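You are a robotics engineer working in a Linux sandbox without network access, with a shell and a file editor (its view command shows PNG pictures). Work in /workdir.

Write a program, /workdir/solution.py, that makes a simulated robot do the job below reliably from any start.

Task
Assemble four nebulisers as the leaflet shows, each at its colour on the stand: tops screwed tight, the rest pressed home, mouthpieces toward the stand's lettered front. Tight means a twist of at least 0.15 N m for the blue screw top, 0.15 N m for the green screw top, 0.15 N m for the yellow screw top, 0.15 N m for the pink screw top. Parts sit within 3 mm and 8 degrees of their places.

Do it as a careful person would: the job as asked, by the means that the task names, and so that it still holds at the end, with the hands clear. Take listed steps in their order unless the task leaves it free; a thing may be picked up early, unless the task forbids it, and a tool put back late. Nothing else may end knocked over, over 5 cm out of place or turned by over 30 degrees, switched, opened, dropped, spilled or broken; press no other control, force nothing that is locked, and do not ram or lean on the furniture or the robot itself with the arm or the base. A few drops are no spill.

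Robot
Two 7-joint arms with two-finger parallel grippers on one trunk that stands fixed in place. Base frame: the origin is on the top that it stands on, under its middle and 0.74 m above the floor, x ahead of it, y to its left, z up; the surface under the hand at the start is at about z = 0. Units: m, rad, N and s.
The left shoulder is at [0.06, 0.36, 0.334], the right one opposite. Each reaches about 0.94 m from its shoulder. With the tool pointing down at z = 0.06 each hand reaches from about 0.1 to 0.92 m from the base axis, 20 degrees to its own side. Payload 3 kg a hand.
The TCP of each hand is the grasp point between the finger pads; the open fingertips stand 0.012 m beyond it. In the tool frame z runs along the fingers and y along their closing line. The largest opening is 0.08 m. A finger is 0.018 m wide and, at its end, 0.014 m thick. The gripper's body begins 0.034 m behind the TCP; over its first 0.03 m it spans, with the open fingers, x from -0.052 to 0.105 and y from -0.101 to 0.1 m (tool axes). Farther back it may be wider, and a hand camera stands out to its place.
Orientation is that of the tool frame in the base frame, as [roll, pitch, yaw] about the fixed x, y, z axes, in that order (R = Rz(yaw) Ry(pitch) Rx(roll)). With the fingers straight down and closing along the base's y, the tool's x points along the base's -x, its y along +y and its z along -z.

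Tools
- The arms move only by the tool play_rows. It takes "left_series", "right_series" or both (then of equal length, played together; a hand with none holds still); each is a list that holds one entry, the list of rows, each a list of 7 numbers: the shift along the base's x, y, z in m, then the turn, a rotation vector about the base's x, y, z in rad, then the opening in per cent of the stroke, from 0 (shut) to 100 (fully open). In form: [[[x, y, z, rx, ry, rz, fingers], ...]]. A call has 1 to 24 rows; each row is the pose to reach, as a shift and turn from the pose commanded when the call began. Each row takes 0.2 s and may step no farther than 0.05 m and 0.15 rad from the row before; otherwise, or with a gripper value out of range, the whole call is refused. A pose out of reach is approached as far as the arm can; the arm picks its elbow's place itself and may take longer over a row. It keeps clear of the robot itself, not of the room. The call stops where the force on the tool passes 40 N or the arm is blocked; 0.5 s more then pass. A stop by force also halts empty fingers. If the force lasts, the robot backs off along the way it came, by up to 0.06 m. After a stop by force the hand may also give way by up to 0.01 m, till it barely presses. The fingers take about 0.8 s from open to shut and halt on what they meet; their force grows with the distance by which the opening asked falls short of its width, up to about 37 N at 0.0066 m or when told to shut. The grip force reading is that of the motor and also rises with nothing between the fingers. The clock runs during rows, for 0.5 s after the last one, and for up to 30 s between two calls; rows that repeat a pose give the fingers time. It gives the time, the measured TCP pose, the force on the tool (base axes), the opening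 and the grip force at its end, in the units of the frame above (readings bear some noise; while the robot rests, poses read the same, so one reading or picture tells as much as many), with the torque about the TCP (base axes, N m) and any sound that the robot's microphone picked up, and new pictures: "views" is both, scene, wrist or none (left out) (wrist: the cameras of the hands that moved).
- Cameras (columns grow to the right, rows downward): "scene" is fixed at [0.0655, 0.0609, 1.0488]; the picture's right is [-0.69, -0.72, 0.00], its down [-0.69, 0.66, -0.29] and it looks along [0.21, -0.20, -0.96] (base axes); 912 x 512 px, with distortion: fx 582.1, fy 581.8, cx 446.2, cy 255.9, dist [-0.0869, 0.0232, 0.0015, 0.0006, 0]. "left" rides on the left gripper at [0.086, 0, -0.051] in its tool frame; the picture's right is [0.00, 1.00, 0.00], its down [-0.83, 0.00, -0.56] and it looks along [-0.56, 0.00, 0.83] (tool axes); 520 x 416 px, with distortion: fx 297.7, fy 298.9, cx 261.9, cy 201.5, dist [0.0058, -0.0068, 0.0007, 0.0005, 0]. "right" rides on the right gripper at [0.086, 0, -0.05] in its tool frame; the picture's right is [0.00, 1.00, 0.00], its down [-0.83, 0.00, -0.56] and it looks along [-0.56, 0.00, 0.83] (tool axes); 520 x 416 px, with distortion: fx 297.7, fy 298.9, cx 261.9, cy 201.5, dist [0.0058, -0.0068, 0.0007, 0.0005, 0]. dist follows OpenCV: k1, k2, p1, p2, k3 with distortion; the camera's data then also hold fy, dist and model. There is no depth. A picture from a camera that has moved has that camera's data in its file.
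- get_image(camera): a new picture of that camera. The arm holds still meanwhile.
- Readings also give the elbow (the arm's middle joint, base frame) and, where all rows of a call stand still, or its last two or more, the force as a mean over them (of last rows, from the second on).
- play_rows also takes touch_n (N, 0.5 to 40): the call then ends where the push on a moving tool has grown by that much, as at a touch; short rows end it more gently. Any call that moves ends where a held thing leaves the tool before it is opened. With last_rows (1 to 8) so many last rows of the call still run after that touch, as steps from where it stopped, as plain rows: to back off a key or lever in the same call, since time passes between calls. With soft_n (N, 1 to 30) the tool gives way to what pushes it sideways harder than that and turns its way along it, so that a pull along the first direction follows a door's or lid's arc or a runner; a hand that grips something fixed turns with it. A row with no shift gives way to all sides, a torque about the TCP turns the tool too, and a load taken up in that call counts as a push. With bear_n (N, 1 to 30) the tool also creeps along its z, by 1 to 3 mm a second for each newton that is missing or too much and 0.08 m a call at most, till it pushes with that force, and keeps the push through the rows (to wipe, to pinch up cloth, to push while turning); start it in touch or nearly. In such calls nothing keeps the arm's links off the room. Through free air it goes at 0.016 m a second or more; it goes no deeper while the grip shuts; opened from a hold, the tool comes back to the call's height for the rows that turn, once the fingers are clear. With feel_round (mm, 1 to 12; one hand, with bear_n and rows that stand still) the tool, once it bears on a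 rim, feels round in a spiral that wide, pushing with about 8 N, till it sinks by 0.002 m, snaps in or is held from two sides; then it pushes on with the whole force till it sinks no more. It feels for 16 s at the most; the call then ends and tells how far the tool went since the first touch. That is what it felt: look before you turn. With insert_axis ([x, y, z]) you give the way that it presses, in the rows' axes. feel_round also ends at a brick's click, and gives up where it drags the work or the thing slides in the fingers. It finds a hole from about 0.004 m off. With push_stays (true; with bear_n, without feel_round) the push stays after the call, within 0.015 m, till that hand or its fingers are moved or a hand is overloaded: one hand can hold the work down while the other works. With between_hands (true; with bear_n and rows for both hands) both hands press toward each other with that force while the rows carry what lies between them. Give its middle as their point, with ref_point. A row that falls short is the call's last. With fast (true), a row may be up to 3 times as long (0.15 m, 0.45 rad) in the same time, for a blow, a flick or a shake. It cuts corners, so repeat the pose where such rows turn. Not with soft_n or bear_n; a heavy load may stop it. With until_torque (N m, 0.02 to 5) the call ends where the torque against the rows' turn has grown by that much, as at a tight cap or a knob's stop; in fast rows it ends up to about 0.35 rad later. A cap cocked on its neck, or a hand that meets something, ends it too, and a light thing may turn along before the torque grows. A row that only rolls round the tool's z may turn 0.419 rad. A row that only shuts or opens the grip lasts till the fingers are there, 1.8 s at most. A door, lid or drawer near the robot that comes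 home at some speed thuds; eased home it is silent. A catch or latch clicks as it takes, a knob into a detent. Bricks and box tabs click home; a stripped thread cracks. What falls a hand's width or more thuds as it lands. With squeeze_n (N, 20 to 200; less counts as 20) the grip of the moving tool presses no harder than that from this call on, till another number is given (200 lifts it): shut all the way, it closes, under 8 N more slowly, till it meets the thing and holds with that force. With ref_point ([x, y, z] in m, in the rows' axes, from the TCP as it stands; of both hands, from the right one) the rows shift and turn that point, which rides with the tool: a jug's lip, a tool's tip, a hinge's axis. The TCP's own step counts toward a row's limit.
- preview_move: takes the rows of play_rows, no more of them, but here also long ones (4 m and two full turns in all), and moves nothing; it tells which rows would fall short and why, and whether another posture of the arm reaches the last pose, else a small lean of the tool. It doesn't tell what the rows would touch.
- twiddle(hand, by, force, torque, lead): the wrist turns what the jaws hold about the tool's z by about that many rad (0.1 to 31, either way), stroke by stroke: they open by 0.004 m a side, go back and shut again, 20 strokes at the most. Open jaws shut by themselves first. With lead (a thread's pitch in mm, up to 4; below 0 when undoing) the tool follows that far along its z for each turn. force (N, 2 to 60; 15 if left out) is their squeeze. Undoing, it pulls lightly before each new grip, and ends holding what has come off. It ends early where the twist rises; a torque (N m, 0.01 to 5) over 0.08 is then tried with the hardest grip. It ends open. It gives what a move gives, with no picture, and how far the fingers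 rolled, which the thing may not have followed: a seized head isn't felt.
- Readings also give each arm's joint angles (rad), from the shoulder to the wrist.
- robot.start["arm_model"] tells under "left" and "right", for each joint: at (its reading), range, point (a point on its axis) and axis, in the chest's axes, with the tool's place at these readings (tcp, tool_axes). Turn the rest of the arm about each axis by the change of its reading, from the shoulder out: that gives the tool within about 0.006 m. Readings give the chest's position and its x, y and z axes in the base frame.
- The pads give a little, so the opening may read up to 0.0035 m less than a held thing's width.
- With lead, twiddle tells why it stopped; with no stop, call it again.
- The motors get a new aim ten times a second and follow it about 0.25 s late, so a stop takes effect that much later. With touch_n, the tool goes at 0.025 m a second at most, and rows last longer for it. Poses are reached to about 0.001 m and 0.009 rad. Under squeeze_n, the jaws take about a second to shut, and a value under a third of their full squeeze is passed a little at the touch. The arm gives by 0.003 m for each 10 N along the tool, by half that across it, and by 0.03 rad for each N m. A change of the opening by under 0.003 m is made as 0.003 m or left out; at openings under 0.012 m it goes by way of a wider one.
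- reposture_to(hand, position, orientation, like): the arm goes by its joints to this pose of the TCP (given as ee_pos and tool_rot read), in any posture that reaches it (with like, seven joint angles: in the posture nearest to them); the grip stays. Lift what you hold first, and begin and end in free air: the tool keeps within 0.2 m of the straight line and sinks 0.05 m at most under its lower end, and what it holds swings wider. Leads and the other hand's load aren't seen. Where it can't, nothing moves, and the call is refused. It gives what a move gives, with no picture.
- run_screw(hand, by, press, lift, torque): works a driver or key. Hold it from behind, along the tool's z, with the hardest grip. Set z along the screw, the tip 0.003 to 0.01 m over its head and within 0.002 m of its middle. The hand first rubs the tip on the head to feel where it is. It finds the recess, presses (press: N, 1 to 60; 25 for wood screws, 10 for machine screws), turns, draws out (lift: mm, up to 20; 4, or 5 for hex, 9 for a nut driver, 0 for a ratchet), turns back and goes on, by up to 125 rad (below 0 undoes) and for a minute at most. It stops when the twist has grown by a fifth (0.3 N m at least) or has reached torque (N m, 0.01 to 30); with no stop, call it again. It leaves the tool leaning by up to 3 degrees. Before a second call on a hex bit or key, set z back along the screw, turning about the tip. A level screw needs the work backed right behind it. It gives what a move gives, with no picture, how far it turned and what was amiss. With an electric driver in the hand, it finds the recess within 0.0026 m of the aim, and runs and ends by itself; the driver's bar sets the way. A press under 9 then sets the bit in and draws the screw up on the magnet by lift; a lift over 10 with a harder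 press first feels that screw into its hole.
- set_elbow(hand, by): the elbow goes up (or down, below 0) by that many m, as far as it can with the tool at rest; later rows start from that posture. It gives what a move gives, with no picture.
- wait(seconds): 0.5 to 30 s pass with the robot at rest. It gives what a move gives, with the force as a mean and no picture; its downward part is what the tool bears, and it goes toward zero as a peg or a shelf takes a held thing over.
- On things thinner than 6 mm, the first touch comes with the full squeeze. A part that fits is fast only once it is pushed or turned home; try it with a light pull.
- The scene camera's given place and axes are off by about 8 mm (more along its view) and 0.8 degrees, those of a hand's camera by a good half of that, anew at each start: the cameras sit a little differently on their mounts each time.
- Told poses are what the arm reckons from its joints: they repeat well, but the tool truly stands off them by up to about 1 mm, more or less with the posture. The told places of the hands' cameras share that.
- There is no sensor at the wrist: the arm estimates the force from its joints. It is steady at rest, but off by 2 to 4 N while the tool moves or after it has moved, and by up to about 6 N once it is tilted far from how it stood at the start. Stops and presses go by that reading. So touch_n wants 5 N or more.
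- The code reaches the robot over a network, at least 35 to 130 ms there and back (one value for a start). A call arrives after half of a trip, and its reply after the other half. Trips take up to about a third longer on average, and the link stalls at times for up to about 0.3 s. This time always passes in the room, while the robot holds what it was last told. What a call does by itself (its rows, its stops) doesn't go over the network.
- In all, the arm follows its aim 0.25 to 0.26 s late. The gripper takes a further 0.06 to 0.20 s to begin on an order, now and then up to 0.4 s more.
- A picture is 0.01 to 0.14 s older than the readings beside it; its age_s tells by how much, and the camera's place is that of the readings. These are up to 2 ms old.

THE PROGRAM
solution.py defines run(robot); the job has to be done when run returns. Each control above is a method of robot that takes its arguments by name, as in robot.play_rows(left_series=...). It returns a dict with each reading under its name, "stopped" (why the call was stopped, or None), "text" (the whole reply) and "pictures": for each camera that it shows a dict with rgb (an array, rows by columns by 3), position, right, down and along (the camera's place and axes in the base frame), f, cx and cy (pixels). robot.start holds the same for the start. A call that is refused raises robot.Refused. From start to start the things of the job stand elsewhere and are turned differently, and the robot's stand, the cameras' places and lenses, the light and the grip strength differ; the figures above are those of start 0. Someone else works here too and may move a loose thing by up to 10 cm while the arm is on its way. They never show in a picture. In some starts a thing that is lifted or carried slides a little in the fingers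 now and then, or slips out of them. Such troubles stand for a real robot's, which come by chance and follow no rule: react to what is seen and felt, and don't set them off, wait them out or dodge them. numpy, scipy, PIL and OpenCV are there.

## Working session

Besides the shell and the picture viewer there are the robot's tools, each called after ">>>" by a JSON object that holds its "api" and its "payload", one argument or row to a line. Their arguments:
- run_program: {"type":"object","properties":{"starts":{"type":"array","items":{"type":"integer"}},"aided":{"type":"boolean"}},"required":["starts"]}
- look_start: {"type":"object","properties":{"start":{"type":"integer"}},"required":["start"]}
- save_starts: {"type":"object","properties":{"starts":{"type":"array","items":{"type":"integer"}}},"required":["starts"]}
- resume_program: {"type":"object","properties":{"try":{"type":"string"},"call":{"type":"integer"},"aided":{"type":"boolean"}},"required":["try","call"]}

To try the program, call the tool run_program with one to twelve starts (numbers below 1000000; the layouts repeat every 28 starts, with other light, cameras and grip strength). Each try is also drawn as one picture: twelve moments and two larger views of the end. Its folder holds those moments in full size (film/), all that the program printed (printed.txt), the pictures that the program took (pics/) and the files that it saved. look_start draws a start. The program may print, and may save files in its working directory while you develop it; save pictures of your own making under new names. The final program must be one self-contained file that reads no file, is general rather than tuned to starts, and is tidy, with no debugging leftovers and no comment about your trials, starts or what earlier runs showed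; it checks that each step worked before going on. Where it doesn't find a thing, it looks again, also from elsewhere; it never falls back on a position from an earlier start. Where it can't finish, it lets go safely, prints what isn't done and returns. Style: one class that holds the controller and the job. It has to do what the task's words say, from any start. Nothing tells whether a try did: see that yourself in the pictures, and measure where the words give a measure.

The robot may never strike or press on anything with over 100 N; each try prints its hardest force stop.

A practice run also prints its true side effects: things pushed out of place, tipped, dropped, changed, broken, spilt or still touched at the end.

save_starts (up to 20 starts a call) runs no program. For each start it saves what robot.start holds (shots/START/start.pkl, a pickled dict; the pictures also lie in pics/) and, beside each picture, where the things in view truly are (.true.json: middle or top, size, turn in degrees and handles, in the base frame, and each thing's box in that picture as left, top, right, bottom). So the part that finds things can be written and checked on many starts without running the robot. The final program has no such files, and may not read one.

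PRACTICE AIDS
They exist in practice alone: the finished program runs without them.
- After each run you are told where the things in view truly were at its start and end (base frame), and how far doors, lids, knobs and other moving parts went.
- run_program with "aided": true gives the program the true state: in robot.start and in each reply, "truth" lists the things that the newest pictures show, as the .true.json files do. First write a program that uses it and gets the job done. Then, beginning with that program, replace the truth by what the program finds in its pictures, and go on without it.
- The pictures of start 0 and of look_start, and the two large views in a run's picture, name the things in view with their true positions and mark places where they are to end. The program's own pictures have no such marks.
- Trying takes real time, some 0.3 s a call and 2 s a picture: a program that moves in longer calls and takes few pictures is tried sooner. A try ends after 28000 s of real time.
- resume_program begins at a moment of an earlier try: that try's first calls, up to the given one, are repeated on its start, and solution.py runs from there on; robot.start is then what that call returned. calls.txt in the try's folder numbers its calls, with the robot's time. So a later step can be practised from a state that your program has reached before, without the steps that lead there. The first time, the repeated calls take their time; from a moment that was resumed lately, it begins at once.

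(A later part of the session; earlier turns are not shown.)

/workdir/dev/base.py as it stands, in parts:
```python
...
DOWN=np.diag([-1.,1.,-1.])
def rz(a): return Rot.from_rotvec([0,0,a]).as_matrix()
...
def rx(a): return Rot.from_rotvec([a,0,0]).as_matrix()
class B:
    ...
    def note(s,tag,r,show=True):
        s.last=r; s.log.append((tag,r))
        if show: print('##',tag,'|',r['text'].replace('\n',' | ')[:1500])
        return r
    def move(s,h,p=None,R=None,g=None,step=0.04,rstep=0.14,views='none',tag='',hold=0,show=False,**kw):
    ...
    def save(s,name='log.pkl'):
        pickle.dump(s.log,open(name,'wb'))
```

>>> {"api": "run_program", "payload": {
  "starts": [1],
  "aided": true
}}

```text
start 1: the program ran to its end; ended at 23 s after 15 calls; force stops 0; side effects: none; picture: runs/004_start1/film.png
truly, at the start (base frame, m): nebuliser stand middle [0.277, 0.06, 0.017], turned -88.0 degrees; jet cone middle [0.193, -0.297, 0.019], turned -142.0 degrees; jet cone middle [0.28, 0.455, 0.023], turned -90.0 degrees; jet cone middle [0.355, -0.355, 0.023], turned -90.0 degrees; jet cone middle [0.355, 0.335, 0.023], turned -90.0 degrees; blue nebuliser cup middle [0.355, 0.395, 0.025], turned -90.0 degrees; blue screw top middle [0.43, 0.395, 0.024], turned -90.0 degrees; blue valve chamber middle [0.43, -0.175, 0.024], turned -90.0 degrees; blue mouthpiece middle [0.273, 0.335, 0.03], turned -90.0 degrees; green nebuliser cup middle [0.355, -0.235, 0.025], turned -90.0 degrees; green screw top middle [0.43, -0.295, 0.024], turned -90.0 degrees; green valve chamber middle [0.355, 0.275, 0.024], turned -90.0 degrees; green mouthpiece middle [0.268, -0.174, 0.017], turned 43.0 degrees; yellow nebuliser cup middle [0.43, 0.335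, 0.025], turned -90.0 degrees; yellow screw top middle [0.28, 0.395, 0.024], turned -90.0 degrees; yellow valve chamber middle [0.355, -0.175, 0.024], turned -90.0 degrees
truly, at the end (base frame, m): nebuliser stand middle [0.277, 0.06, 0.017], turned -88.0 degrees; jet cone middle [0.355, -0.355, 0.023], turned -90.0 degrees; jet cone middle [0.355, 0.335, 0.023], turned -90.0 degrees; blue nebuliser cup middle [0.355, 0.395, 0.025], turned -90.0 degrees; blue screw top middle [0.43, 0.395, 0.024], turned -90.0 degrees; blue valve chamber middle [0.43, -0.175, 0.024], turned -90.0 degrees; blue mouthpiece middle [0.273, 0.335, 0.03], turned -90.0 degrees; green nebuliser cup middle [0.355, -0.235, 0.025], turned -90.0 degrees; green screw top middle [0.43, -0.295, 0.024], turned -90.0 degrees; green valve chamber middle [0.355, 0.275, 0.024], turned -90.0 degrees; green mouthpiece middle [0.268, -0.174, 0.017], turned 43.0 degrees; yellow nebuliser cup middle [0.43, 0.335, 0.025], turned -90.0 degrees; yellow screw top middle [0.28, 0.395, 0.024], turned -90.0 degrees; yellow valve chamber middle [0.355, -0.175, 0.024], turned -90.0 degrees; yellow infant mask middle [0.43, -0.355, 0.027], turned -90.0 degrees; pink nebuliser cup middle [0.26, -0.3, 0.025], turned 168.0 degrees
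15 -0.002  -0.0041] F [-0.7, 0.1, 0.9] w 0.08 q [0.688, 0.419, 0.316, 1.813, -0.59, 0.81, 1.356]
leaf right t 7.0 err [ 0.1 -0.6  0.3] [ 0.0043 -0.006  -0.002 ] F [-0.5, 0.3, 1.7] w 0.08 q [0.504, 0.077, 0.178, 2.55, -0.798, 0.326, 1.419]
leaf right t 8.2 err [-0.4  0.8 -0.1] [-0.0053  0.009   0.0037] F [-0.7, -1.4, 1.0] w 0.08 q [0.618, 0.272, 0.258, 2.26, -0.724, 0.504, 1.477]
leaf right t 9.3 err [ 0.1  0.  -0.5] [-0.0015 -0.002  -0.0001] F [-0.9, 0.7, 1.6] w 0.08 q [0.749, 0.49, 0.279, 1.915, -0.716, 0.677, 1.534]
 right t 11.1 err [ 0.3 -0.2  0.2] [0.0066 0.     0.0036] F [-0.7, -0.2, -1.0] w 0.08 q [0.534, -0.141, 0.457, 2.602, 0.106, 0.663, 0.899]
## stand | time: 12.3 | left_ee_pos: [0.4873, 0.4621, 0.2647] | left_tool_rot: [-3.141, 0.0, 3.14] | left_contact_force: [0.7, -1.4, -0.9] | left_torque: [0.11, 0.06, 0.07] | left_grip_width: 0.08 | left_finger_force: 0.0 | left_joint angles: [-0.274, -0.236, 0.04, 2.519, 0.012, 0.857, -0.244] | left_elbow: [0.0671, 0.3589, 0.6611] | right_ee_pos: [0.24, 0.0604, 0.1203] | right_tool_rot: [-3.138, -0.002, 3.135] | right_contact_force: [-0.3, 0.0, 0.3] | right_torque: [0.0, -0.12, 0.11] | right_grip_width: 0.08 | right_finger_force: 0.1 | right_joint angles: [0.616, 0.164, 0.524, 2.539, -0.183, 0.469, 1.306] | right_elbow: [0.1358, -0.256, 0.634] | right joints allow a turn about the tool's z of: [0.873, -5.585] | chest position: [0.0, 0.0, 0.334] | chest axes: [[1.0, 0.0, 0.0], [0.0, 1.0, 0.0], [0.0, 0.0, 1.0]]
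stand right t 12.3 err [0.  0.4 0.3] [-0.0036  0.002  -0.0066] F [-0.3, 0.0, 0.3] w 0.08 q [0.616, 0.164, 0.524, 2.539, -0.183, 0.469, 1.306]
tray right t 14.9 err [-0.8 -0.6 -1.1] [ 0.0036 -0.003   0.0086] F [0.9, -0.7, 0.1] w 0.08 q [-0.431, -1.21, 1.072, 3.033, 1.044, 1.26, -0.34]
tray right t 16.2 err [0.9 0.  0.9] [-0.0016  0.     -0.0016] F [-0.8, -0.6, 0.5] w 0.08 q [-0.681, -0.956, 1.562, 2.866, 1.372, 0.984, -0.346]
tray right t 17.7 err [-0.7  0.4  0.5] [ 0.0016 -0.002  -0.0016] F [-0.5, -0.6, -0.8] w 0.08 q [-0.913, -0.922, 1.482, 3.004, 1.384, 0.941, -0.744]
tray left t 20.6 err [19.4 10.8  6.9] [ 0.0016 -0.002  -0.0006] F [0.8, -0.8, -0.7] w 0.08 q [-0.813, -1.148, 0.991, 3.032, 0.955, 1.208, -0.717]
tray left t 21.4 err [49.4 39.8 95.7] [ 0.0016 -0.     -0.0016] F [1.3, -0.6, -1.7] w 0.08 q [-0.826, -1.166, 1.011, 3.032, 0.974, 1.225, -0.726]
tray left t 22.9 err [ 0.2  0.4 -0.3] [-0.0036  0.002  -0.0016] F [-0.4, -1.4, 0.7] w 0.08 q [-1.401, -0.707, 1.545, 2.854, 1.229, 0.766, -0.979]
```

```bash
cd /workdir; ls -R runs/004_start1; cat runs/004_start1/printed.txt | cut -c1-400 | head -20; cat runs/004_start1/calls.txt | cut -c1-200
```

```text
runs/004_start1:
calls.txt
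film
film.png
log.pkl
pics
printed.txt
solution.py

runs/004_start1/film:
00_0s.png
01_0s.png
02_5s.png
03_5s.png
04_11s.png
05_11s.png
06_16s.png
07_16s.png
08_21s.png
09_21s.png
10_23s.png
11_23s.png

runs/004_start1/pics:
000_left.json
000_left.png
000_right.json
000_right.png
000_scene.json
000_scene.png
002_right.json
002_right.png
003_right.json
003_right.png
004_right.json
004_right.png
006_right.json
006_right.png
007_right.json
007_right.png
008_right.json
008_right.png
011_right.json
011_right.png
012_right.json
012_right.png
013_right.json
013_right.png
015_right.json
015_right.png
016_left.json
016_left.png
017_left.json
017_left.png
019_left.json
019_left.png
[{'name': 'nebuliser stand', 'centre': [0.277, 0.06, 0.017], 'size': [0.31, 0.08, 0.034], 'yaw': -88.0, 'tilt': 0, 'foot_top_z': [0.0, 0.035]}, {'name': 'jet cone', 'centre': [0.193, -0.297, 0.019], 'size': [0.022, 0.022, 0.038], 'yaw': -142.0, 'tilt': 0, 'foot_top_z': [0.0, 0.038]}, {'name': 'jet cone', 'centre': [0.28, 0.455, 0.023], 'size': [0.022, 0.022, 0.038], 'yaw': -90.0, 'tilt': 0, 'foot_
 right t 1.7 err [-0.2 -0.5  0.3] [-0.0006 -0.002   0.0004] F [-0.6, 0.4, -0.6] w 0.08 q [0.541, -0.157, 0.185, 2.334, 0.033, 0.962, 0.705]
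leaf right t 2.9 err [-0.2  0.7  0. ] [-0.0015  0.001   0.001 ] F [0.4, -0.3, 0.7] w 0.08 q [0.457, -0.042, 0.225, 2.459, -0.456, 0.492, 1.061]
leaf right t 4.0 err [ 0.4  0.2 -0.4] [ 0.0015  0.003  -0.001 ] F [-0.6, -0.5, 0.2] w 0.08 q [0.55, 0.175, 0.3, 2.171, -0.536, 0.634, 1.25]
leaf right t 5.2 err [ 0.  -0.4  0.1] [-0.0015 -0.002  -0.0041] F [-0.7, 0.1, 0.9] w 0.08 q [0.688, 0.419, 0.316, 1.813, -0.59, 0.81, 1.356]
leaf right t 7.0 err [ 0.1 -0.6  0.3] [ 0.0043 -0.006  -0.002 ] F [-0.5, 0.3, 1.7] w 0.08 q [0.504, 0.077, 0.178, 2.55, -0.798, 0.326, 1.419]
leaf right t 8.2 err [-0.4  0.8 -0.1] [-0.0053  0.009   0.0037] F [-0.7, -1.4, 1.0] w 0.08 q [0.618, 0.272, 0.258, 2.26, -0.724, 0.504, 1.477]
leaf right t 9.3 err [ 0.1  0.  -0.5] [-0.0015 -0.002  -0.0001] F [-0.9, 0.7, 1.6] w 0.08 q [0.749, 0.49, 0.279, 1.915, -0.716, 0.677, 1.534]
 right t 11.1 err [ 0.3 -0.2  0.2] [0.0066 0.     0.0036] F [-0.7, -0.2, -1.0] w 0.08 q [0.534, -0.141, 0.457, 2.602, 0.106, 0.663, 0.899]
## stand | time: 12.3 | left_ee_pos: [0.4873, 0.4621, 0.2647] | left_tool_rot: [-3.141, 0.0, 3.14] | left_contact_force: [0.7, -1.4, -0.9] | left_torque: [0.11, 0.06, 0.07] | left_grip_width: 0.08 | left_finger_force: 0.0 | left_joint angles: [-0.274, -0.236, 0.04, 2.519, 0.012, 0.857, -0.244] | left_elbow: [0.0671, 0.3589, 0.6611] | right_ee_pos: [0.24, 0.0604, 0.1203] | right_tool_rot: [-3.138, 
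stand right t 12.3 err [0.  0.4 0.3] [-0.0036  0.002  -0.0066] F [-0.3, 0.0, 0.3] w 0.08 q [0.616, 0.164, 0.524, 2.539, -0.183, 0.469, 1.306]
tray right t 14.9 err [-0.8 -0.6 -1.1] [ 0.0036 -0.003   0.0086] F [0.9, -0.7, 0.1] w 0.08 q [-0.431, -1.21, 1.072, 3.033, 1.044, 1.26, -0.34]
tray right t 16.2 err [0.9 0.  0.9] [-0.0016  0.     -0.0016] F [-0.8, -0.6, 0.5] w 0.08 q [-0.681, -0.956, 1.562, 2.866, 1.372, 0.984, -0.346]
tray right t 17.7 err [-0.7  0.4  0.5] [ 0.0016 -0.002  -0.0016] F [-0.5, -0.6, -0.8] w 0.08 q [-0.913, -0.922, 1.482, 3.004, 1.384, 0.941, -0.744]
tray left t 20.6 err [19.4 10.8  6.9] [ 0.0016 -0.002  -0.0006] F [0.8, -0.8, -0.7] w 0.08 q [-0.813, -1.148, 0.991, 3.032, 0.955, 1.208, -0.717]
tray left t 21.4 err [49.4 39.8 95.7] [ 0.0016 -0.     -0.0016] F [1.3, -0.6, -1.7] w 0.08 q [-0.826, -1.166, 1.011, 3.032, 0.974, 1.225, -0.726]
tray left t 22.9 err [ 0.2  0.4 -0.3] [-0.0036  0.002  -0.0016] F [-0.4, -1.4, 0.7] w 0.08 q [-1.401, -0.707, 1.545, 2.854, 1.229, 0.766, -0.979]
1 1.7 s play_rows
2 2.9 s play_rows
3 4.0 s play_rows
4 5.2 s play_rows
5 7.0 s play_rows
6 8.2 s play_rows
7 9.3 s play_rows
8 11.1 s play_rows
9 12.3 s play_rows
10 14.9 s play_rows
11 16.2 s play_rows
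12 17.7 s play_rows
13 20.6 s play_rows
14 21.4 s play_rows
15 22.9 s play_rows
```

```bash
cd /workdir; cat > dev/tile.py <<'E'
import sys, cv2, numpy as np
def tile(ims,cols):
    h=max(i.shape[0] for i in ims); w=max(i.shape[1] for i in ims)
    rows=(len(ims)+cols-1)//cols
    o=np.zeros((rows*h,cols*w,3),np.uint8)
    for k,i in enumerate(ims): o[k//cols*h:k//cols*h+i.shape[0],k%cols*w:k%cols*w+i.shape[1]]=i
    return o
if __name__=='__main__':
    out,cols,sc=sys.argv[1],int(sys.argv[2]),float(sys.argv[3])
    ims=[]
    for f in sys.argv[4:]:
        i=cv2.imread(f)
        if 'left' in f or 'right' in f: i=i[::-1,::-1]
        i=cv2.resize(i,None,fx=sc,fy=sc,interpolation=cv2.INTER_CUBIC if sc>1 else cv2.INTER_AREA)
        cv2.putText(i,f.split('/')[-1][:-4],(4,14),0,0.5,(0,0,255),1)
        ims.append(i)
    cv2.imwrite(out,tile(ims,cols))
E
P=runs/004_start1/pics; python3 dev/tile.py dev/a.png 2 1.7 $P/003_right.png $P/002_right.png $P/008_right.png $P/006_right.png;  python3 dev/tile.py dev/b.png 2 1.7 $P/011_right.png $P/013_right.png $P/015_right.png $P/019_left.png
```

```text
(no output)
```

View /workdir/dev/a.png

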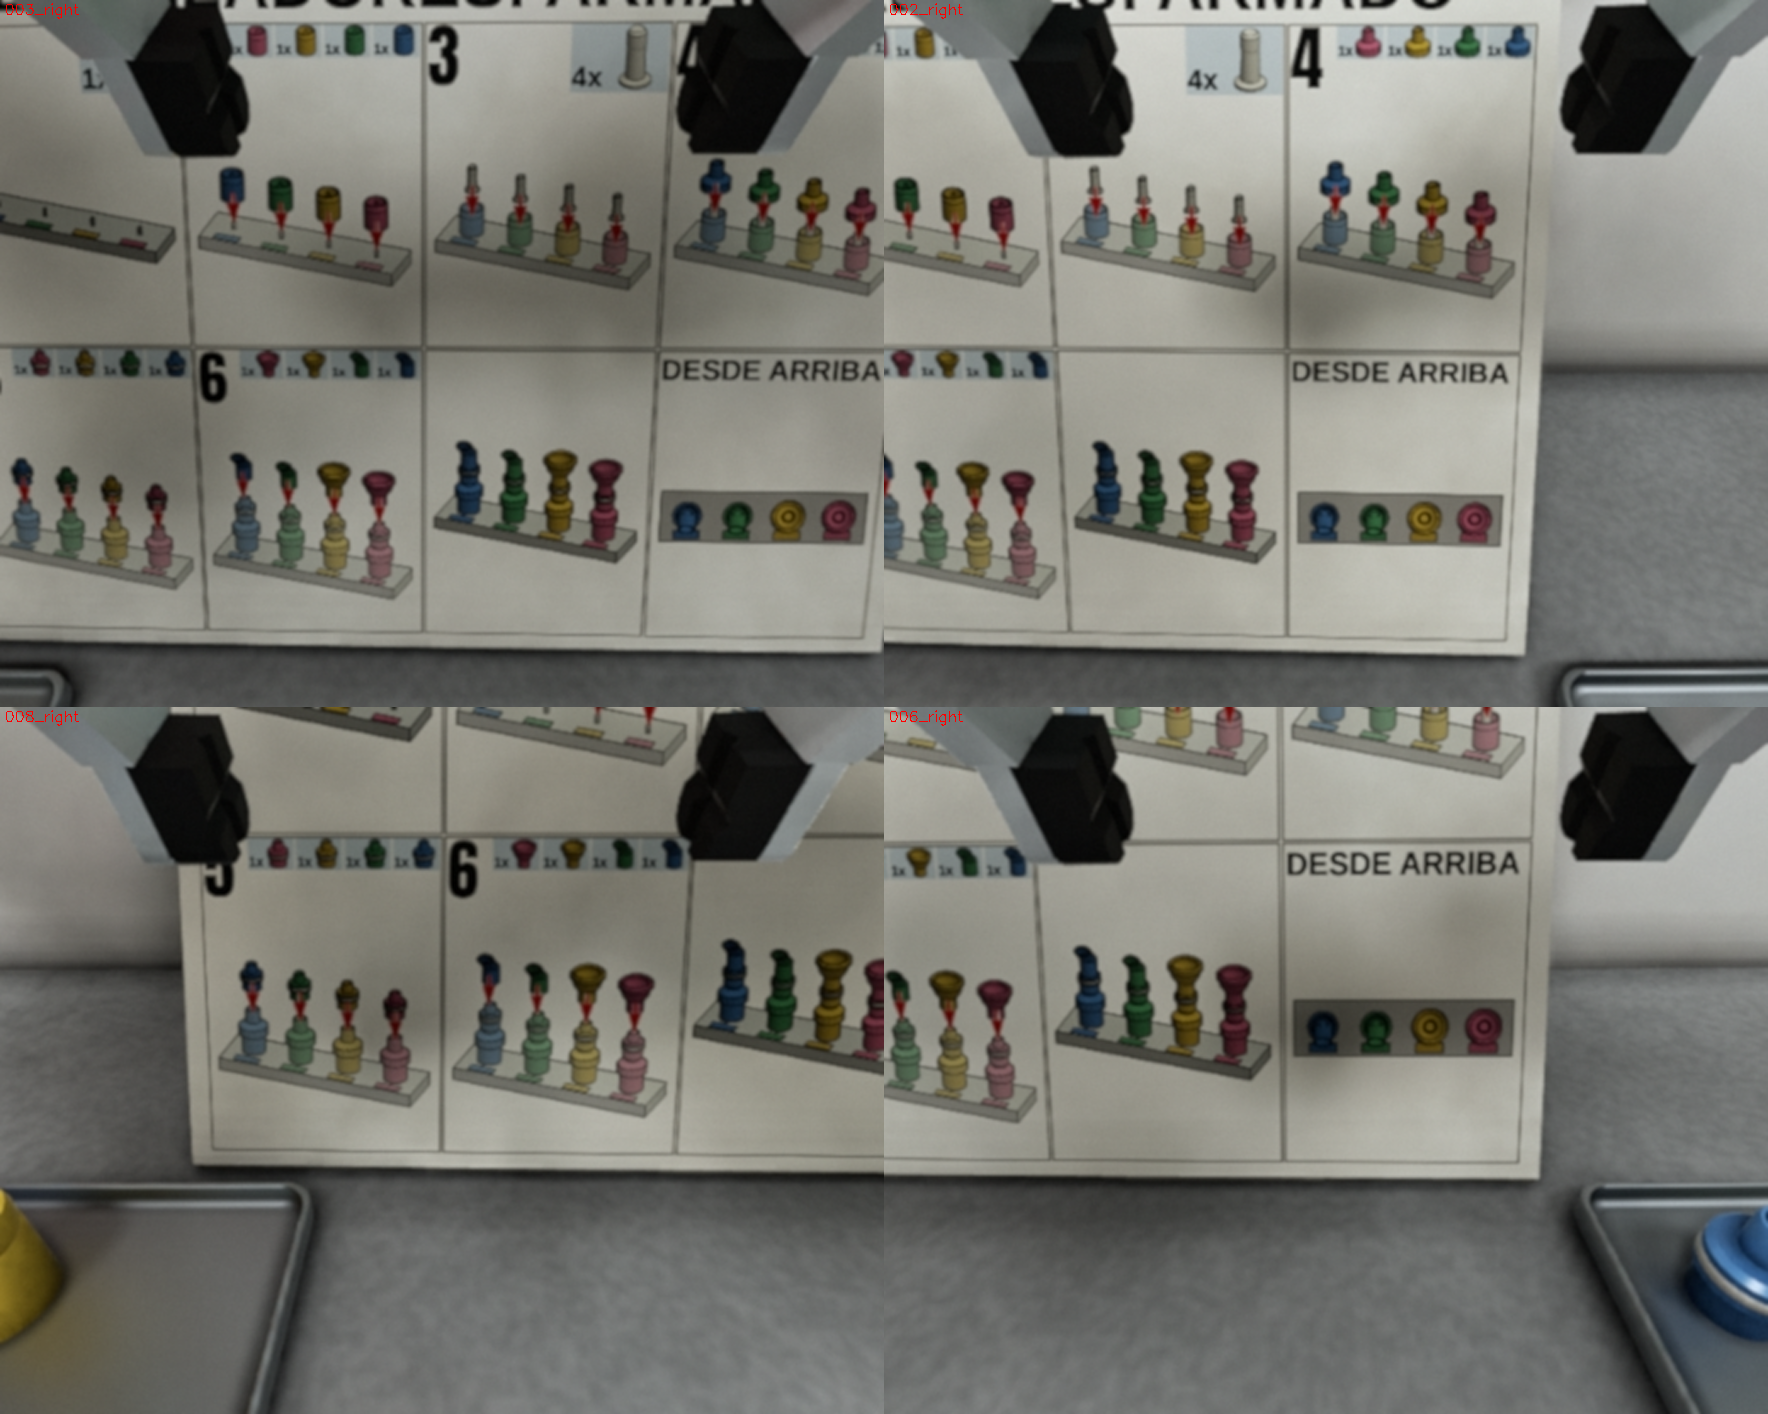

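View /workdir/dev/b.png

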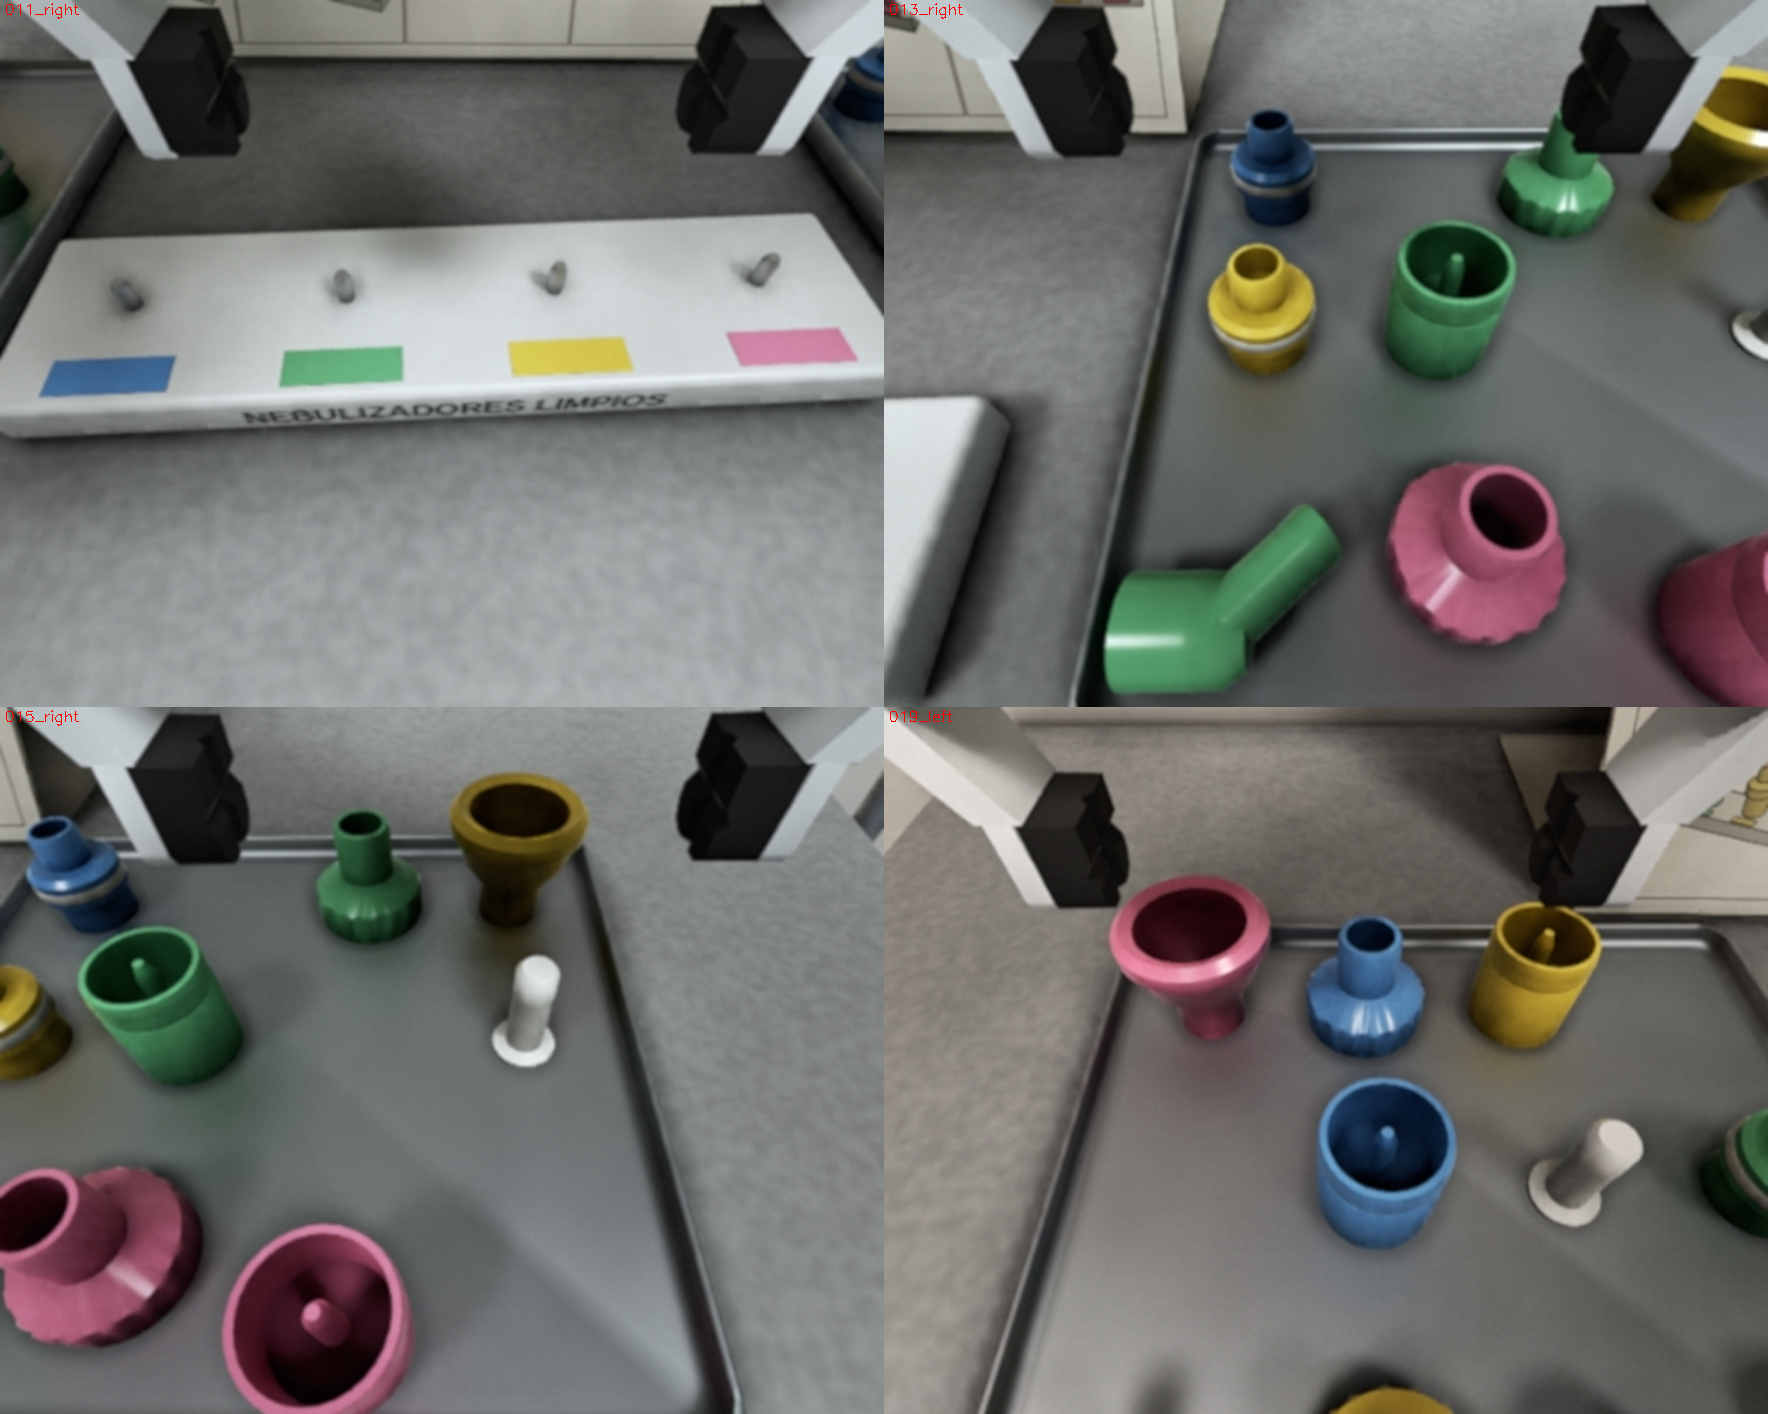

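```bash
cd /workdir; cat > dev/e2.py <<'E'
def run(robot):
    b=B(robot)
    R=rz(np.pi/2)@DOWN
    b.move('right',[0.42,-0.15,0.26],R)
    def RL(a):  # left tool looks toward -y, pitched up by a from straight down
        return rx(-a)@rz(-np.pi/2)@DOWN
    r=robot.reposture_to(hand='left',position=[0.38,0.12,0.25],orientation=list(Rot.from_matrix(RL(1.0)).as_euler('xyz')))
    b.note('repo',r)
    for name,p,z,g in (('cup',(0.355,-0.235),0.036,65),('cone',(0.355,-0.355),0.036,50),('top',(0.43,-0.295),0.037,60),('valve',(0.43,-0.175),0.038,60),('mask',(0.43,-0.355),0.043,90)):
        b.move('right',[*p,0.12],R,g=g,views='wrist',tag='above '+name)
        b.move('right',[*p,z],R,step=0.02,views='wrist',tag='at '+name)
        b.move('right',g=0,views='wrist',tag='grip '+name,squeeze_n=20,show=True)
        b.move('right',[*p,0.14],R)
        b.move('right',[0.38,-0.04,0.22],R,views='wrist',tag='held '+name)
        b.move('left',[0.38,0.03,0.285],RL(0.98),views='wrist',tag='side '+name)
        b.move('left',[0.38,0.02,0.21],RL(1.57),views='wrist',tag='under '+name)
        b.move('left',[0.38,0.12,0.25],RL(1.0),views='wrist' if name=='cup' else 'none',tag='far')
        b.move('right',[*p,0.14],R)
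        b.move('right',[*p,z+0.0005],R,step=0.02)
        b.move('right',g=g)
        b.move('right',[*p,0.12],R)
    b.save()
E
cat dev/base.py dev/e2.py > solution.py
```

```text
(no output)
```

>>> {"api": "run_program", "payload": {
  "starts": [1],
  "aided": true
}}

```text
start 1: the program ran to its end; ended at 104 s after 62 calls; force stops 0; side effects: none; picture: runs/005_start1/film.png
truly, at the start (base frame, m): nebuliser stand middle [0.277, 0.06, 0.017], turned -88.0 degrees; jet cone middle [0.193, -0.297, 0.019], turned -142.0 degrees; jet cone middle [0.28, 0.455, 0.023], turned -90.0 degrees; jet cone middle [0.355, -0.355, 0.023], turned -90.0 degrees; jet cone middle [0.355, 0.335, 0.023], turned -90.0 degrees; blue nebuliser cup middle [0.355, 0.395, 0.025], turned -90.0 degrees; blue screw top middle [0.43, 0.395, 0.024], turned -90.0 degrees; blue valve chamber middle [0.43, -0.175, 0.024], turned -90.0 degrees; blue mouthpiece middle [0.273, 0.335, 0.03], turned -90.0 degrees; green nebuliser cup middle [0.355, -0.235, 0.025], turned -90.0 degrees; green screw top middle [0.43, -0.295, 0.024], turned -90.0 degrees; green valve chamber middle [0.355, 0.275, 0.024], turned -90.0 degrees; green mouthpiece middle [0.268, -0.174, 0.017], turned 43.0 degrees; yellow nebuliser cup middle [0.43, 0.335, 0.025], turned -90.0 degrees; yellow screw top middle [0.28, 0.395, 0.024], turned -90.0 degrees; yellow valve chamber middle [0.355, -0.175, 0.024], turned -90.0 degrees
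truly, at the end (base frame, m): nebuliser stand middle [0.277, 0.06, 0.017], turned -88.0 degrees; jet cone middle [0.28, 0.455, 0.023], turned -90.0 degrees; jet cone middle [0.356, -0.355, 0.023], turned -90.0 degrees; jet cone middle [0.355, 0.335, 0.023], turned -90.0 degrees; blue nebuliser cup middle [0.355, 0.395, 0.025], turned -90.0 degrees; blue screw top middle [0.43, 0.395, 0.024], turned -90.0 degrees; blue valve chamber middle [0.43, -0.174, 0.024], turned -90.0 degrees; blue mouthpiece middle [0.273, 0.335, 0.03], turned -90.0 degrees; green nebuliser cup middle [0.356, -0.235, 0.025], turned -90.0 degrees; green screw top middle [0.43, -0.293, 0.024], turned -90.0 degrees; green valve chamber middle [0.355, 0.275, 0.024], turned -90.0 degrees; green mouthpiece middle [0.268, -0.174, 0.017], turned 43.0 degrees; yellow nebuliser cup middle [0.43, 0.335, 0.025], turned -90.0 degrees; yellow screw top middle [0.28, 0.395, 0.024], turned -90.0 degrees; yellow valve chamber middle [0.355, -0.175, 0.024], turned -90.0 degrees; yellow infant mask middle [0.43, -0.355, 0.027], turned -90.0 degrees
-2.407]
at mask right t 88.8 err [ 0.5  0.2 -0.9] [-0.007   0.0086 -0.0042] F [-1.8, 0.4, 0.7] w 0.0718 q [1.536, 0.923, -1.206, 2.637, 1.499, 0.843, -2.513]
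## grip mask | time: 90.4 | left_ee_pos: [0.3801, 0.1196, 0.25] | left_tool_rot: [-3.131, 1.002, 1.58] | left_contact_force: [-3.8, -4.0, 0.2] | left_mean force: [-3.82, -4.0, 0.21] | left_torque: [0.13, -0.18, 0.61] | left_grip_width: 0.08 | left_finger_force: 0.1 | left_joint angles: [0.222, -0.354, 0.14, 2.813, 1.461, 0.965, -2.311] | left_elbow: [0.0251, 0.3561, 0.6592] | right_ee_pos: [0.4301, -0.3548, 0.0428] | right_tool_rot: [3.133, -0.007, -1.575] | right_contact_force: [-2.0, 0.3, 0.4] | right_mean force: [-1.68, -0.41, 0.83] | right_torque: [-0.1, -0.17, 0.05] | right_grip_width: 0.0521 | right_finger_force: 17.6 | right_joint angles: [1.539, 0.922, -1.208, 2.639, 1.497, 0.841, -2.513] | right_elbow: [0.1461, -0.0932, 0.502] | right joints allow a turn about the tool's z of: [4.538, -1.047] | chest position: [0.0, 0.0, 0.334] | chest axes: [[1.0, 0.0, 0.0], [0.0, 1.0, 0.0], [0.0, 0.0, 1.0]]
grip mask right t 90.4 err [-0.4  0.   0.7] [0. 0. 0.] F [-2.0, 0.3, 0.4] w 0.0521 q [1.539, 0.922, -1.208, 2.639, 1.497, 0.841, -2.513]
 right t 91.5 err [-0.2  0.1  0.7] [ 0.004  -0.0036  0.0048] F [-0.1, -0.3, -0.5] w 0.0521 q [1.824, 0.885, -1.627, 2.717, 1.206, 0.977, -2.379]
held mask right t 93.9 err [ 0.4  0.1 -0.8] [-0.002  -0.0056  0.0018] F [1.1, -1.5, 0.1] w 0.0521 q [2.41, 1.059, -1.723, 2.426, 1.114, 1.279, -1.56]
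side mask left t 95.0 err [-0.3 -0.9  0.3] [ 0.006  -0.0009 -0.0025] F [-3.7, -3.8, -1.1] w 0.08 q [0.337, -0.323, 0.293, 2.683, 1.566, 0.81, -2.15]
under mask left t 96.6 err [ 0.4  0.8 -0.4] [-0.0023 -0.0023 -0.0002] F [-2.5, -6.7, 0.3] w 0.08 q [0.269, 0.15, 0.15, 2.683, 1.963, 1.429, -2.869]
far left t 98.3 err [0.2 0.6 0.3] [-0.002   0.0009 -0.0001] F [-2.8, -5.0, -0.1] w 0.08 q [0.213, -0.356, 0.145, 2.815, 1.461, 0.967, -2.316]
 right t 100.6 err [ 0.8 -0.2  0.6] [ 0.      0.0036 -0.0032] F [-0.5, -0.3, -0.5] w 0.0521 q [1.815, 0.883, -1.621, 2.71, 1.196, 0.979, -2.365]
 right t 102.2 err [-0.5  0.2 -0.9] [-0.002   0.0036 -0.0032] F [-1.0, -0.2, -0.1] w 0.0521 q [1.531, 0.902, -1.203, 2.642, 1.499, 0.826, -2.52]
 right t 103.2 err [0.1 0.  0.2] [0. 0. 0.] F [-0.9, -0.6, 0.1] w 0.072 q [1.532, 0.902, -1.204, 2.642, 1.499, 0.826, -2.519]
 right t 104.1 err [-0.1 -0.5  0.2] [-0.002  -0.0046  0.0038] F [0.0, -1.2, -1.8] w 0.072 q [1.77, 0.85, -1.538, 2.714, 1.251, 0.908, -2.4]
```

```bash
cd /workdir; grep -v '^##' runs/005_start1/printed.txt | grep -E '^(grip|repo)' | cut -c1-160; python3 - <<'E'
import pickle,cv2,sys
sys.path.insert(0,'dev')
from tile import tile
L=pickle.load(open('runs/005_start1/log.pkl','rb'))
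ims={}
for t,r in L:
    for c,p in r.get('pictures',{}).items(): ims[t]=p['rgb'][::-1,::-1,::-1]
print(list(ims))
o=[]
for n in('cup','cone','top','valve','mask'):
    for k in ('held','side','under'): o.append(ims[k+' '+n])
cv2.imwrite('dev/a.png',tile(o,3))
E
```

```text
grip cup right t 11.2 err [-0.2 -0.1 -0.3] [0. 0. 0.] F [-1.1, -1.3, 0.1] w 0.0359 q [0.36, 0.208, 0.031, 2.92, -0.016, 0.019, -1.169]
grip cone right t 30.1 err [-0.4  0.  -0.3] [0. 0. 0.] F [-0.3, -0.4, 0.7] w 0.0131 q [0.457, 0.218, -0.175, 2.906, 1.018, 0.042, -2.3]
grip top right t 54.7 err [-0.1  0.   0. ] [0. 0. 0.] F [0.1, 0.0, 0.6] w 0.0209 q [1.702, 1.0, -1.208, 2.621, 1.564, 0.904, -2.379]
grip valve right t 73.1 err [-0.1  0.  -0.2] [ 0.002 -0.    -0.   ] F [-0.5, 0.0, -0.2] w 0.0329 q [1.899, 1.025, -1.197, 2.51, 1.506, 0.927, -2.056]
grip mask right t 90.4 err [-0.4  0.   0.7] [0. 0. 0.] F [-2.0, 0.3, 0.4] w 0.0521 q [1.539, 0.922, -1.208, 2.639, 1.497, 0.841, -2.513]
['above cup', 'at cup', 'grip cup', 'held cup', 'side cup', 'under cup', 'far', 'above cone', 'at cone', 'grip cone', 'held cone', 'side cone', 'under cone', 'above top', 'at top', 'grip top', 'held top', 'side top', 'under top', 'above valve', 'at valve', 'grip valve', 'held valve', 'side valve', 'under valve', 'above mask', 'at mask', 'grip mask', 'held mask', 'side mask', 'under mask']
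```

View /workdir/dev/a.png

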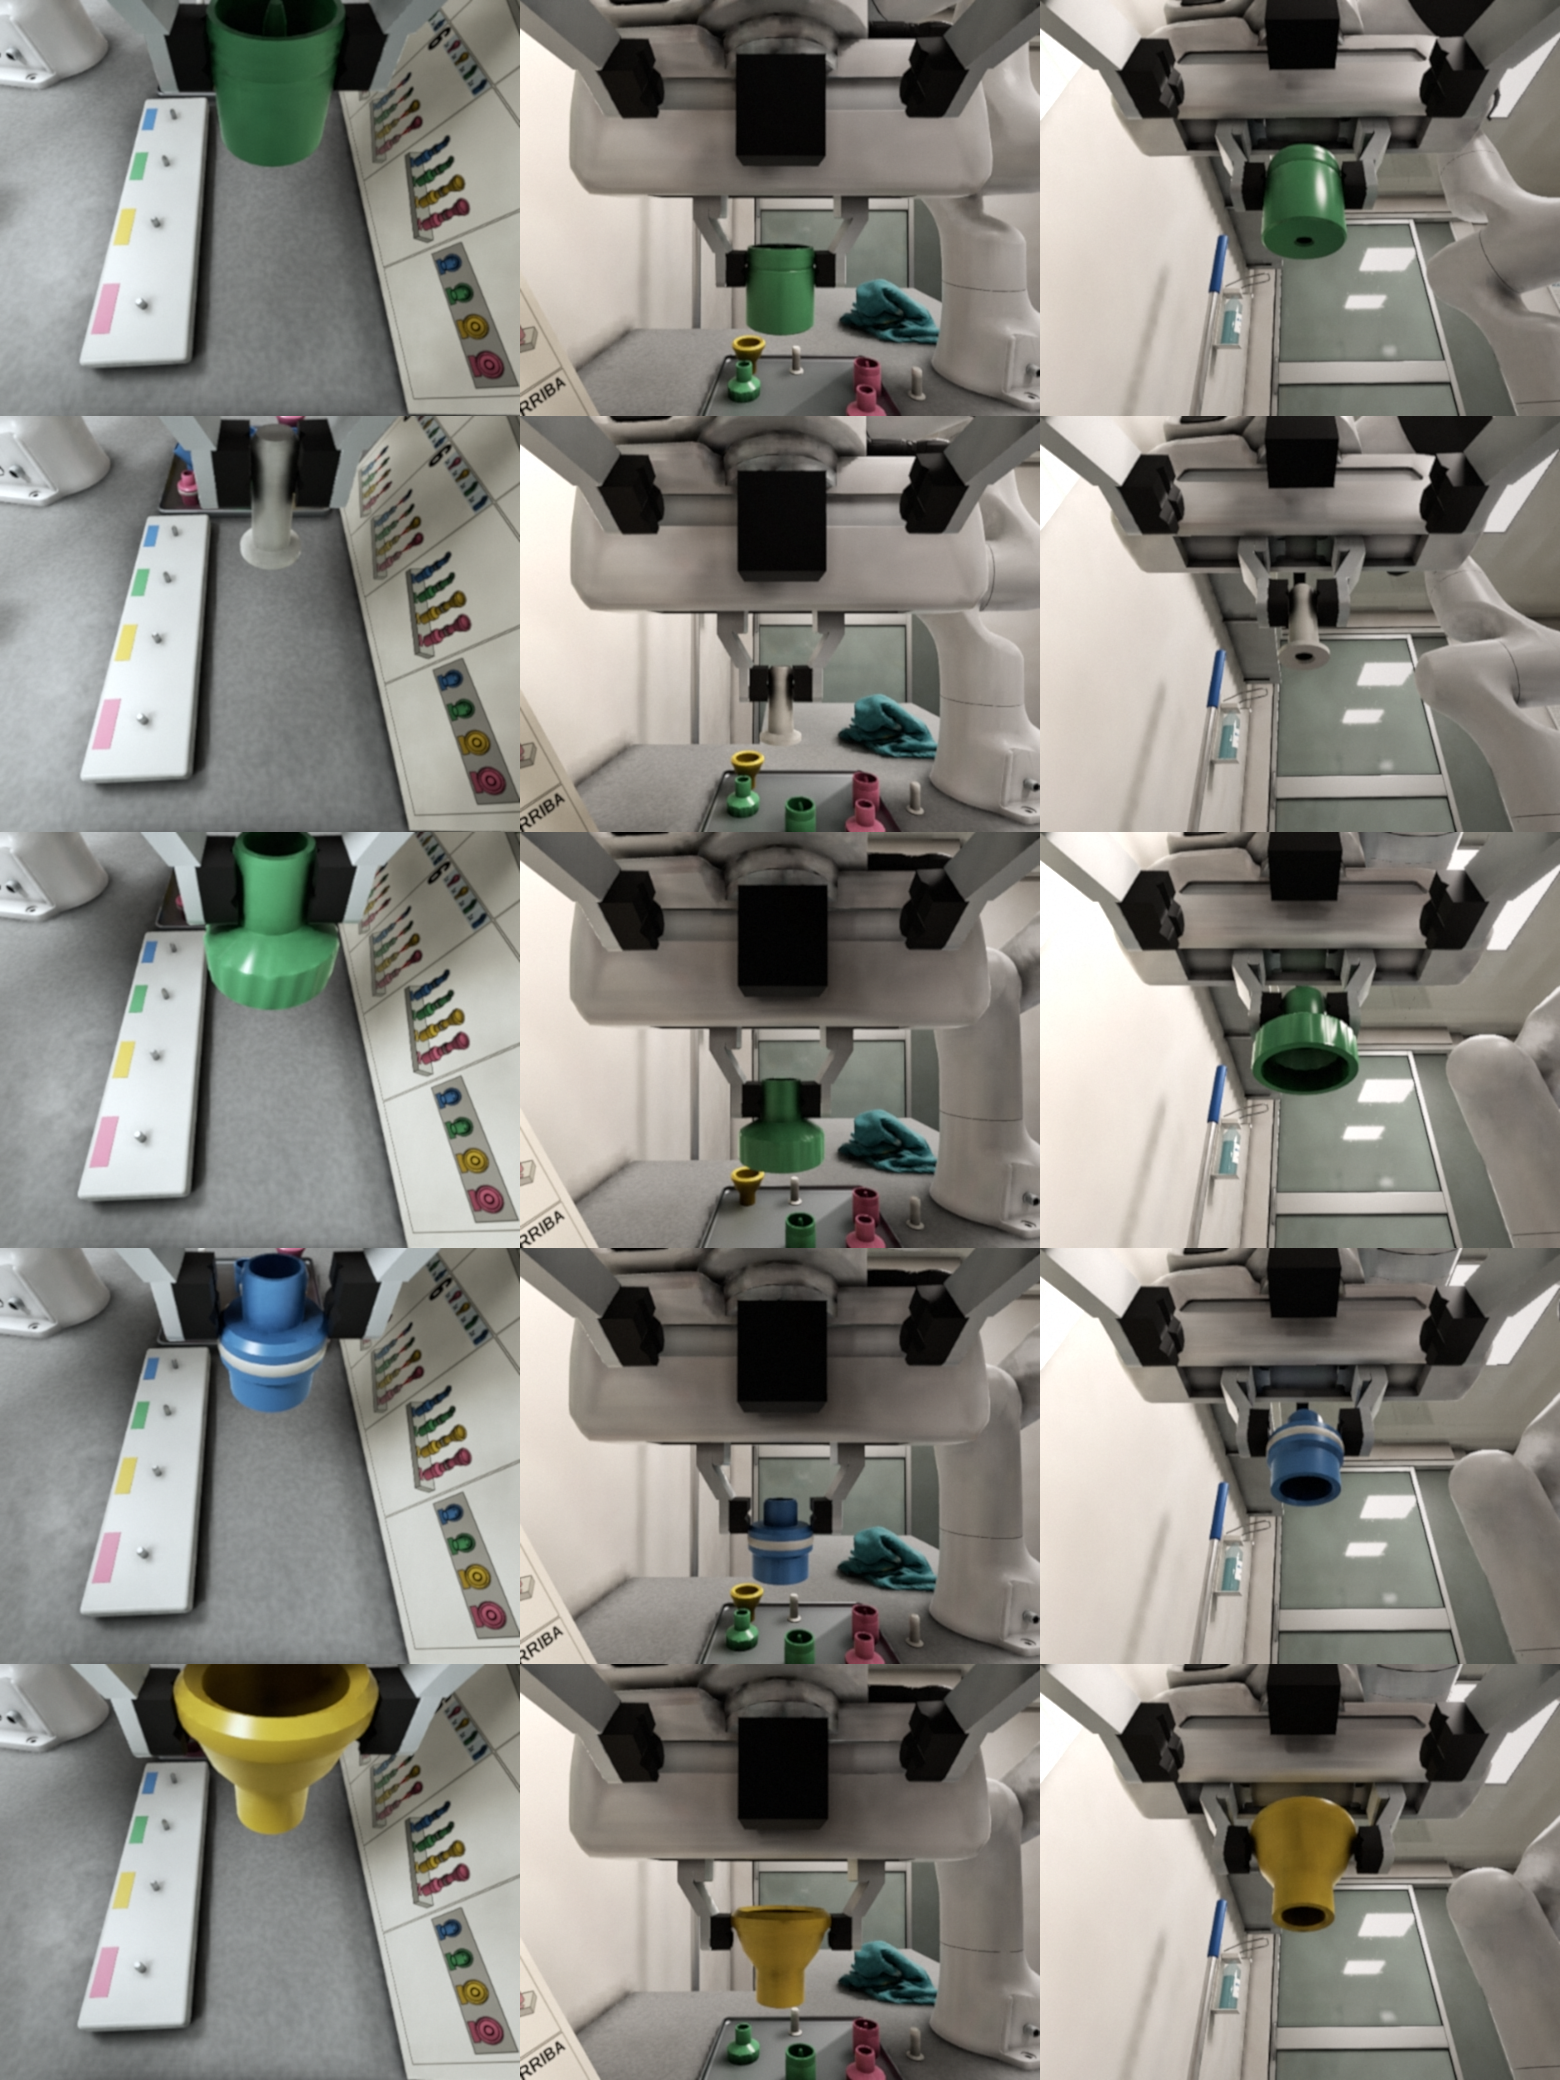

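```bash
cd /workdir; python3 - <<'E'
import pickle,cv2,sys,numpy as np
sys.path.insert(0,'dev')
from tile import tile
L=pickle.load(open('runs/005_start1/log.pkl','rb'))
P={}
for t,r in L:
    for c,p in r.get('pictures',{}).items(): P[t]=p
def proj(p,X):
    d=X-p['position']; x=d@p['right']/(d@p['along']); y=d@p['down']/(d@p['along'])
    return np.stack([p['f']*x+p['cx'],p['fy']*y+p['cy']],-1)
o=[]
for k,zr in (('side',(0.175,0.24)),('under',(0.175,0.24))):
  for n in('cup','cone','top','valve','mask'):
    p=P[k+' '+n]
    xs=np.arange(0.38+0.033,0.38-0.033,-1/6000); zs=np.arange(zr[1],zr[0],-1/6000)
    X=np.stack([*np.meshgrid(xs,zs)],-1); X=np.stack([X[...,0],X[...,0]*0-0.04,X[...,1]],-1)
    uv=proj(p,X).astype(np.float32)
    im=cv2.remap(p['rgb'][:,:,::-1],uv[...,0],uv[...,1],cv2.INTER_CUBIC)
    im=np.ascontiguousarray(im)
    for i in range(0,66,5):
        cv2.line(im,(0,i*6),(8 if i%10 else 16,i*6),(0,0,255)); cv2.line(im,(i*6,0),(i*6,8 if i%10 else 16),(0,0,255))
    o.append(im)
cv2.imwrite('dev/a.png',tile(o,5))
print(P['side cup']['position'],P['under cup']['position'])
E
```

```text
[0.3798 0.1218 0.2411] [0.3817 0.0727 0.1222]
```

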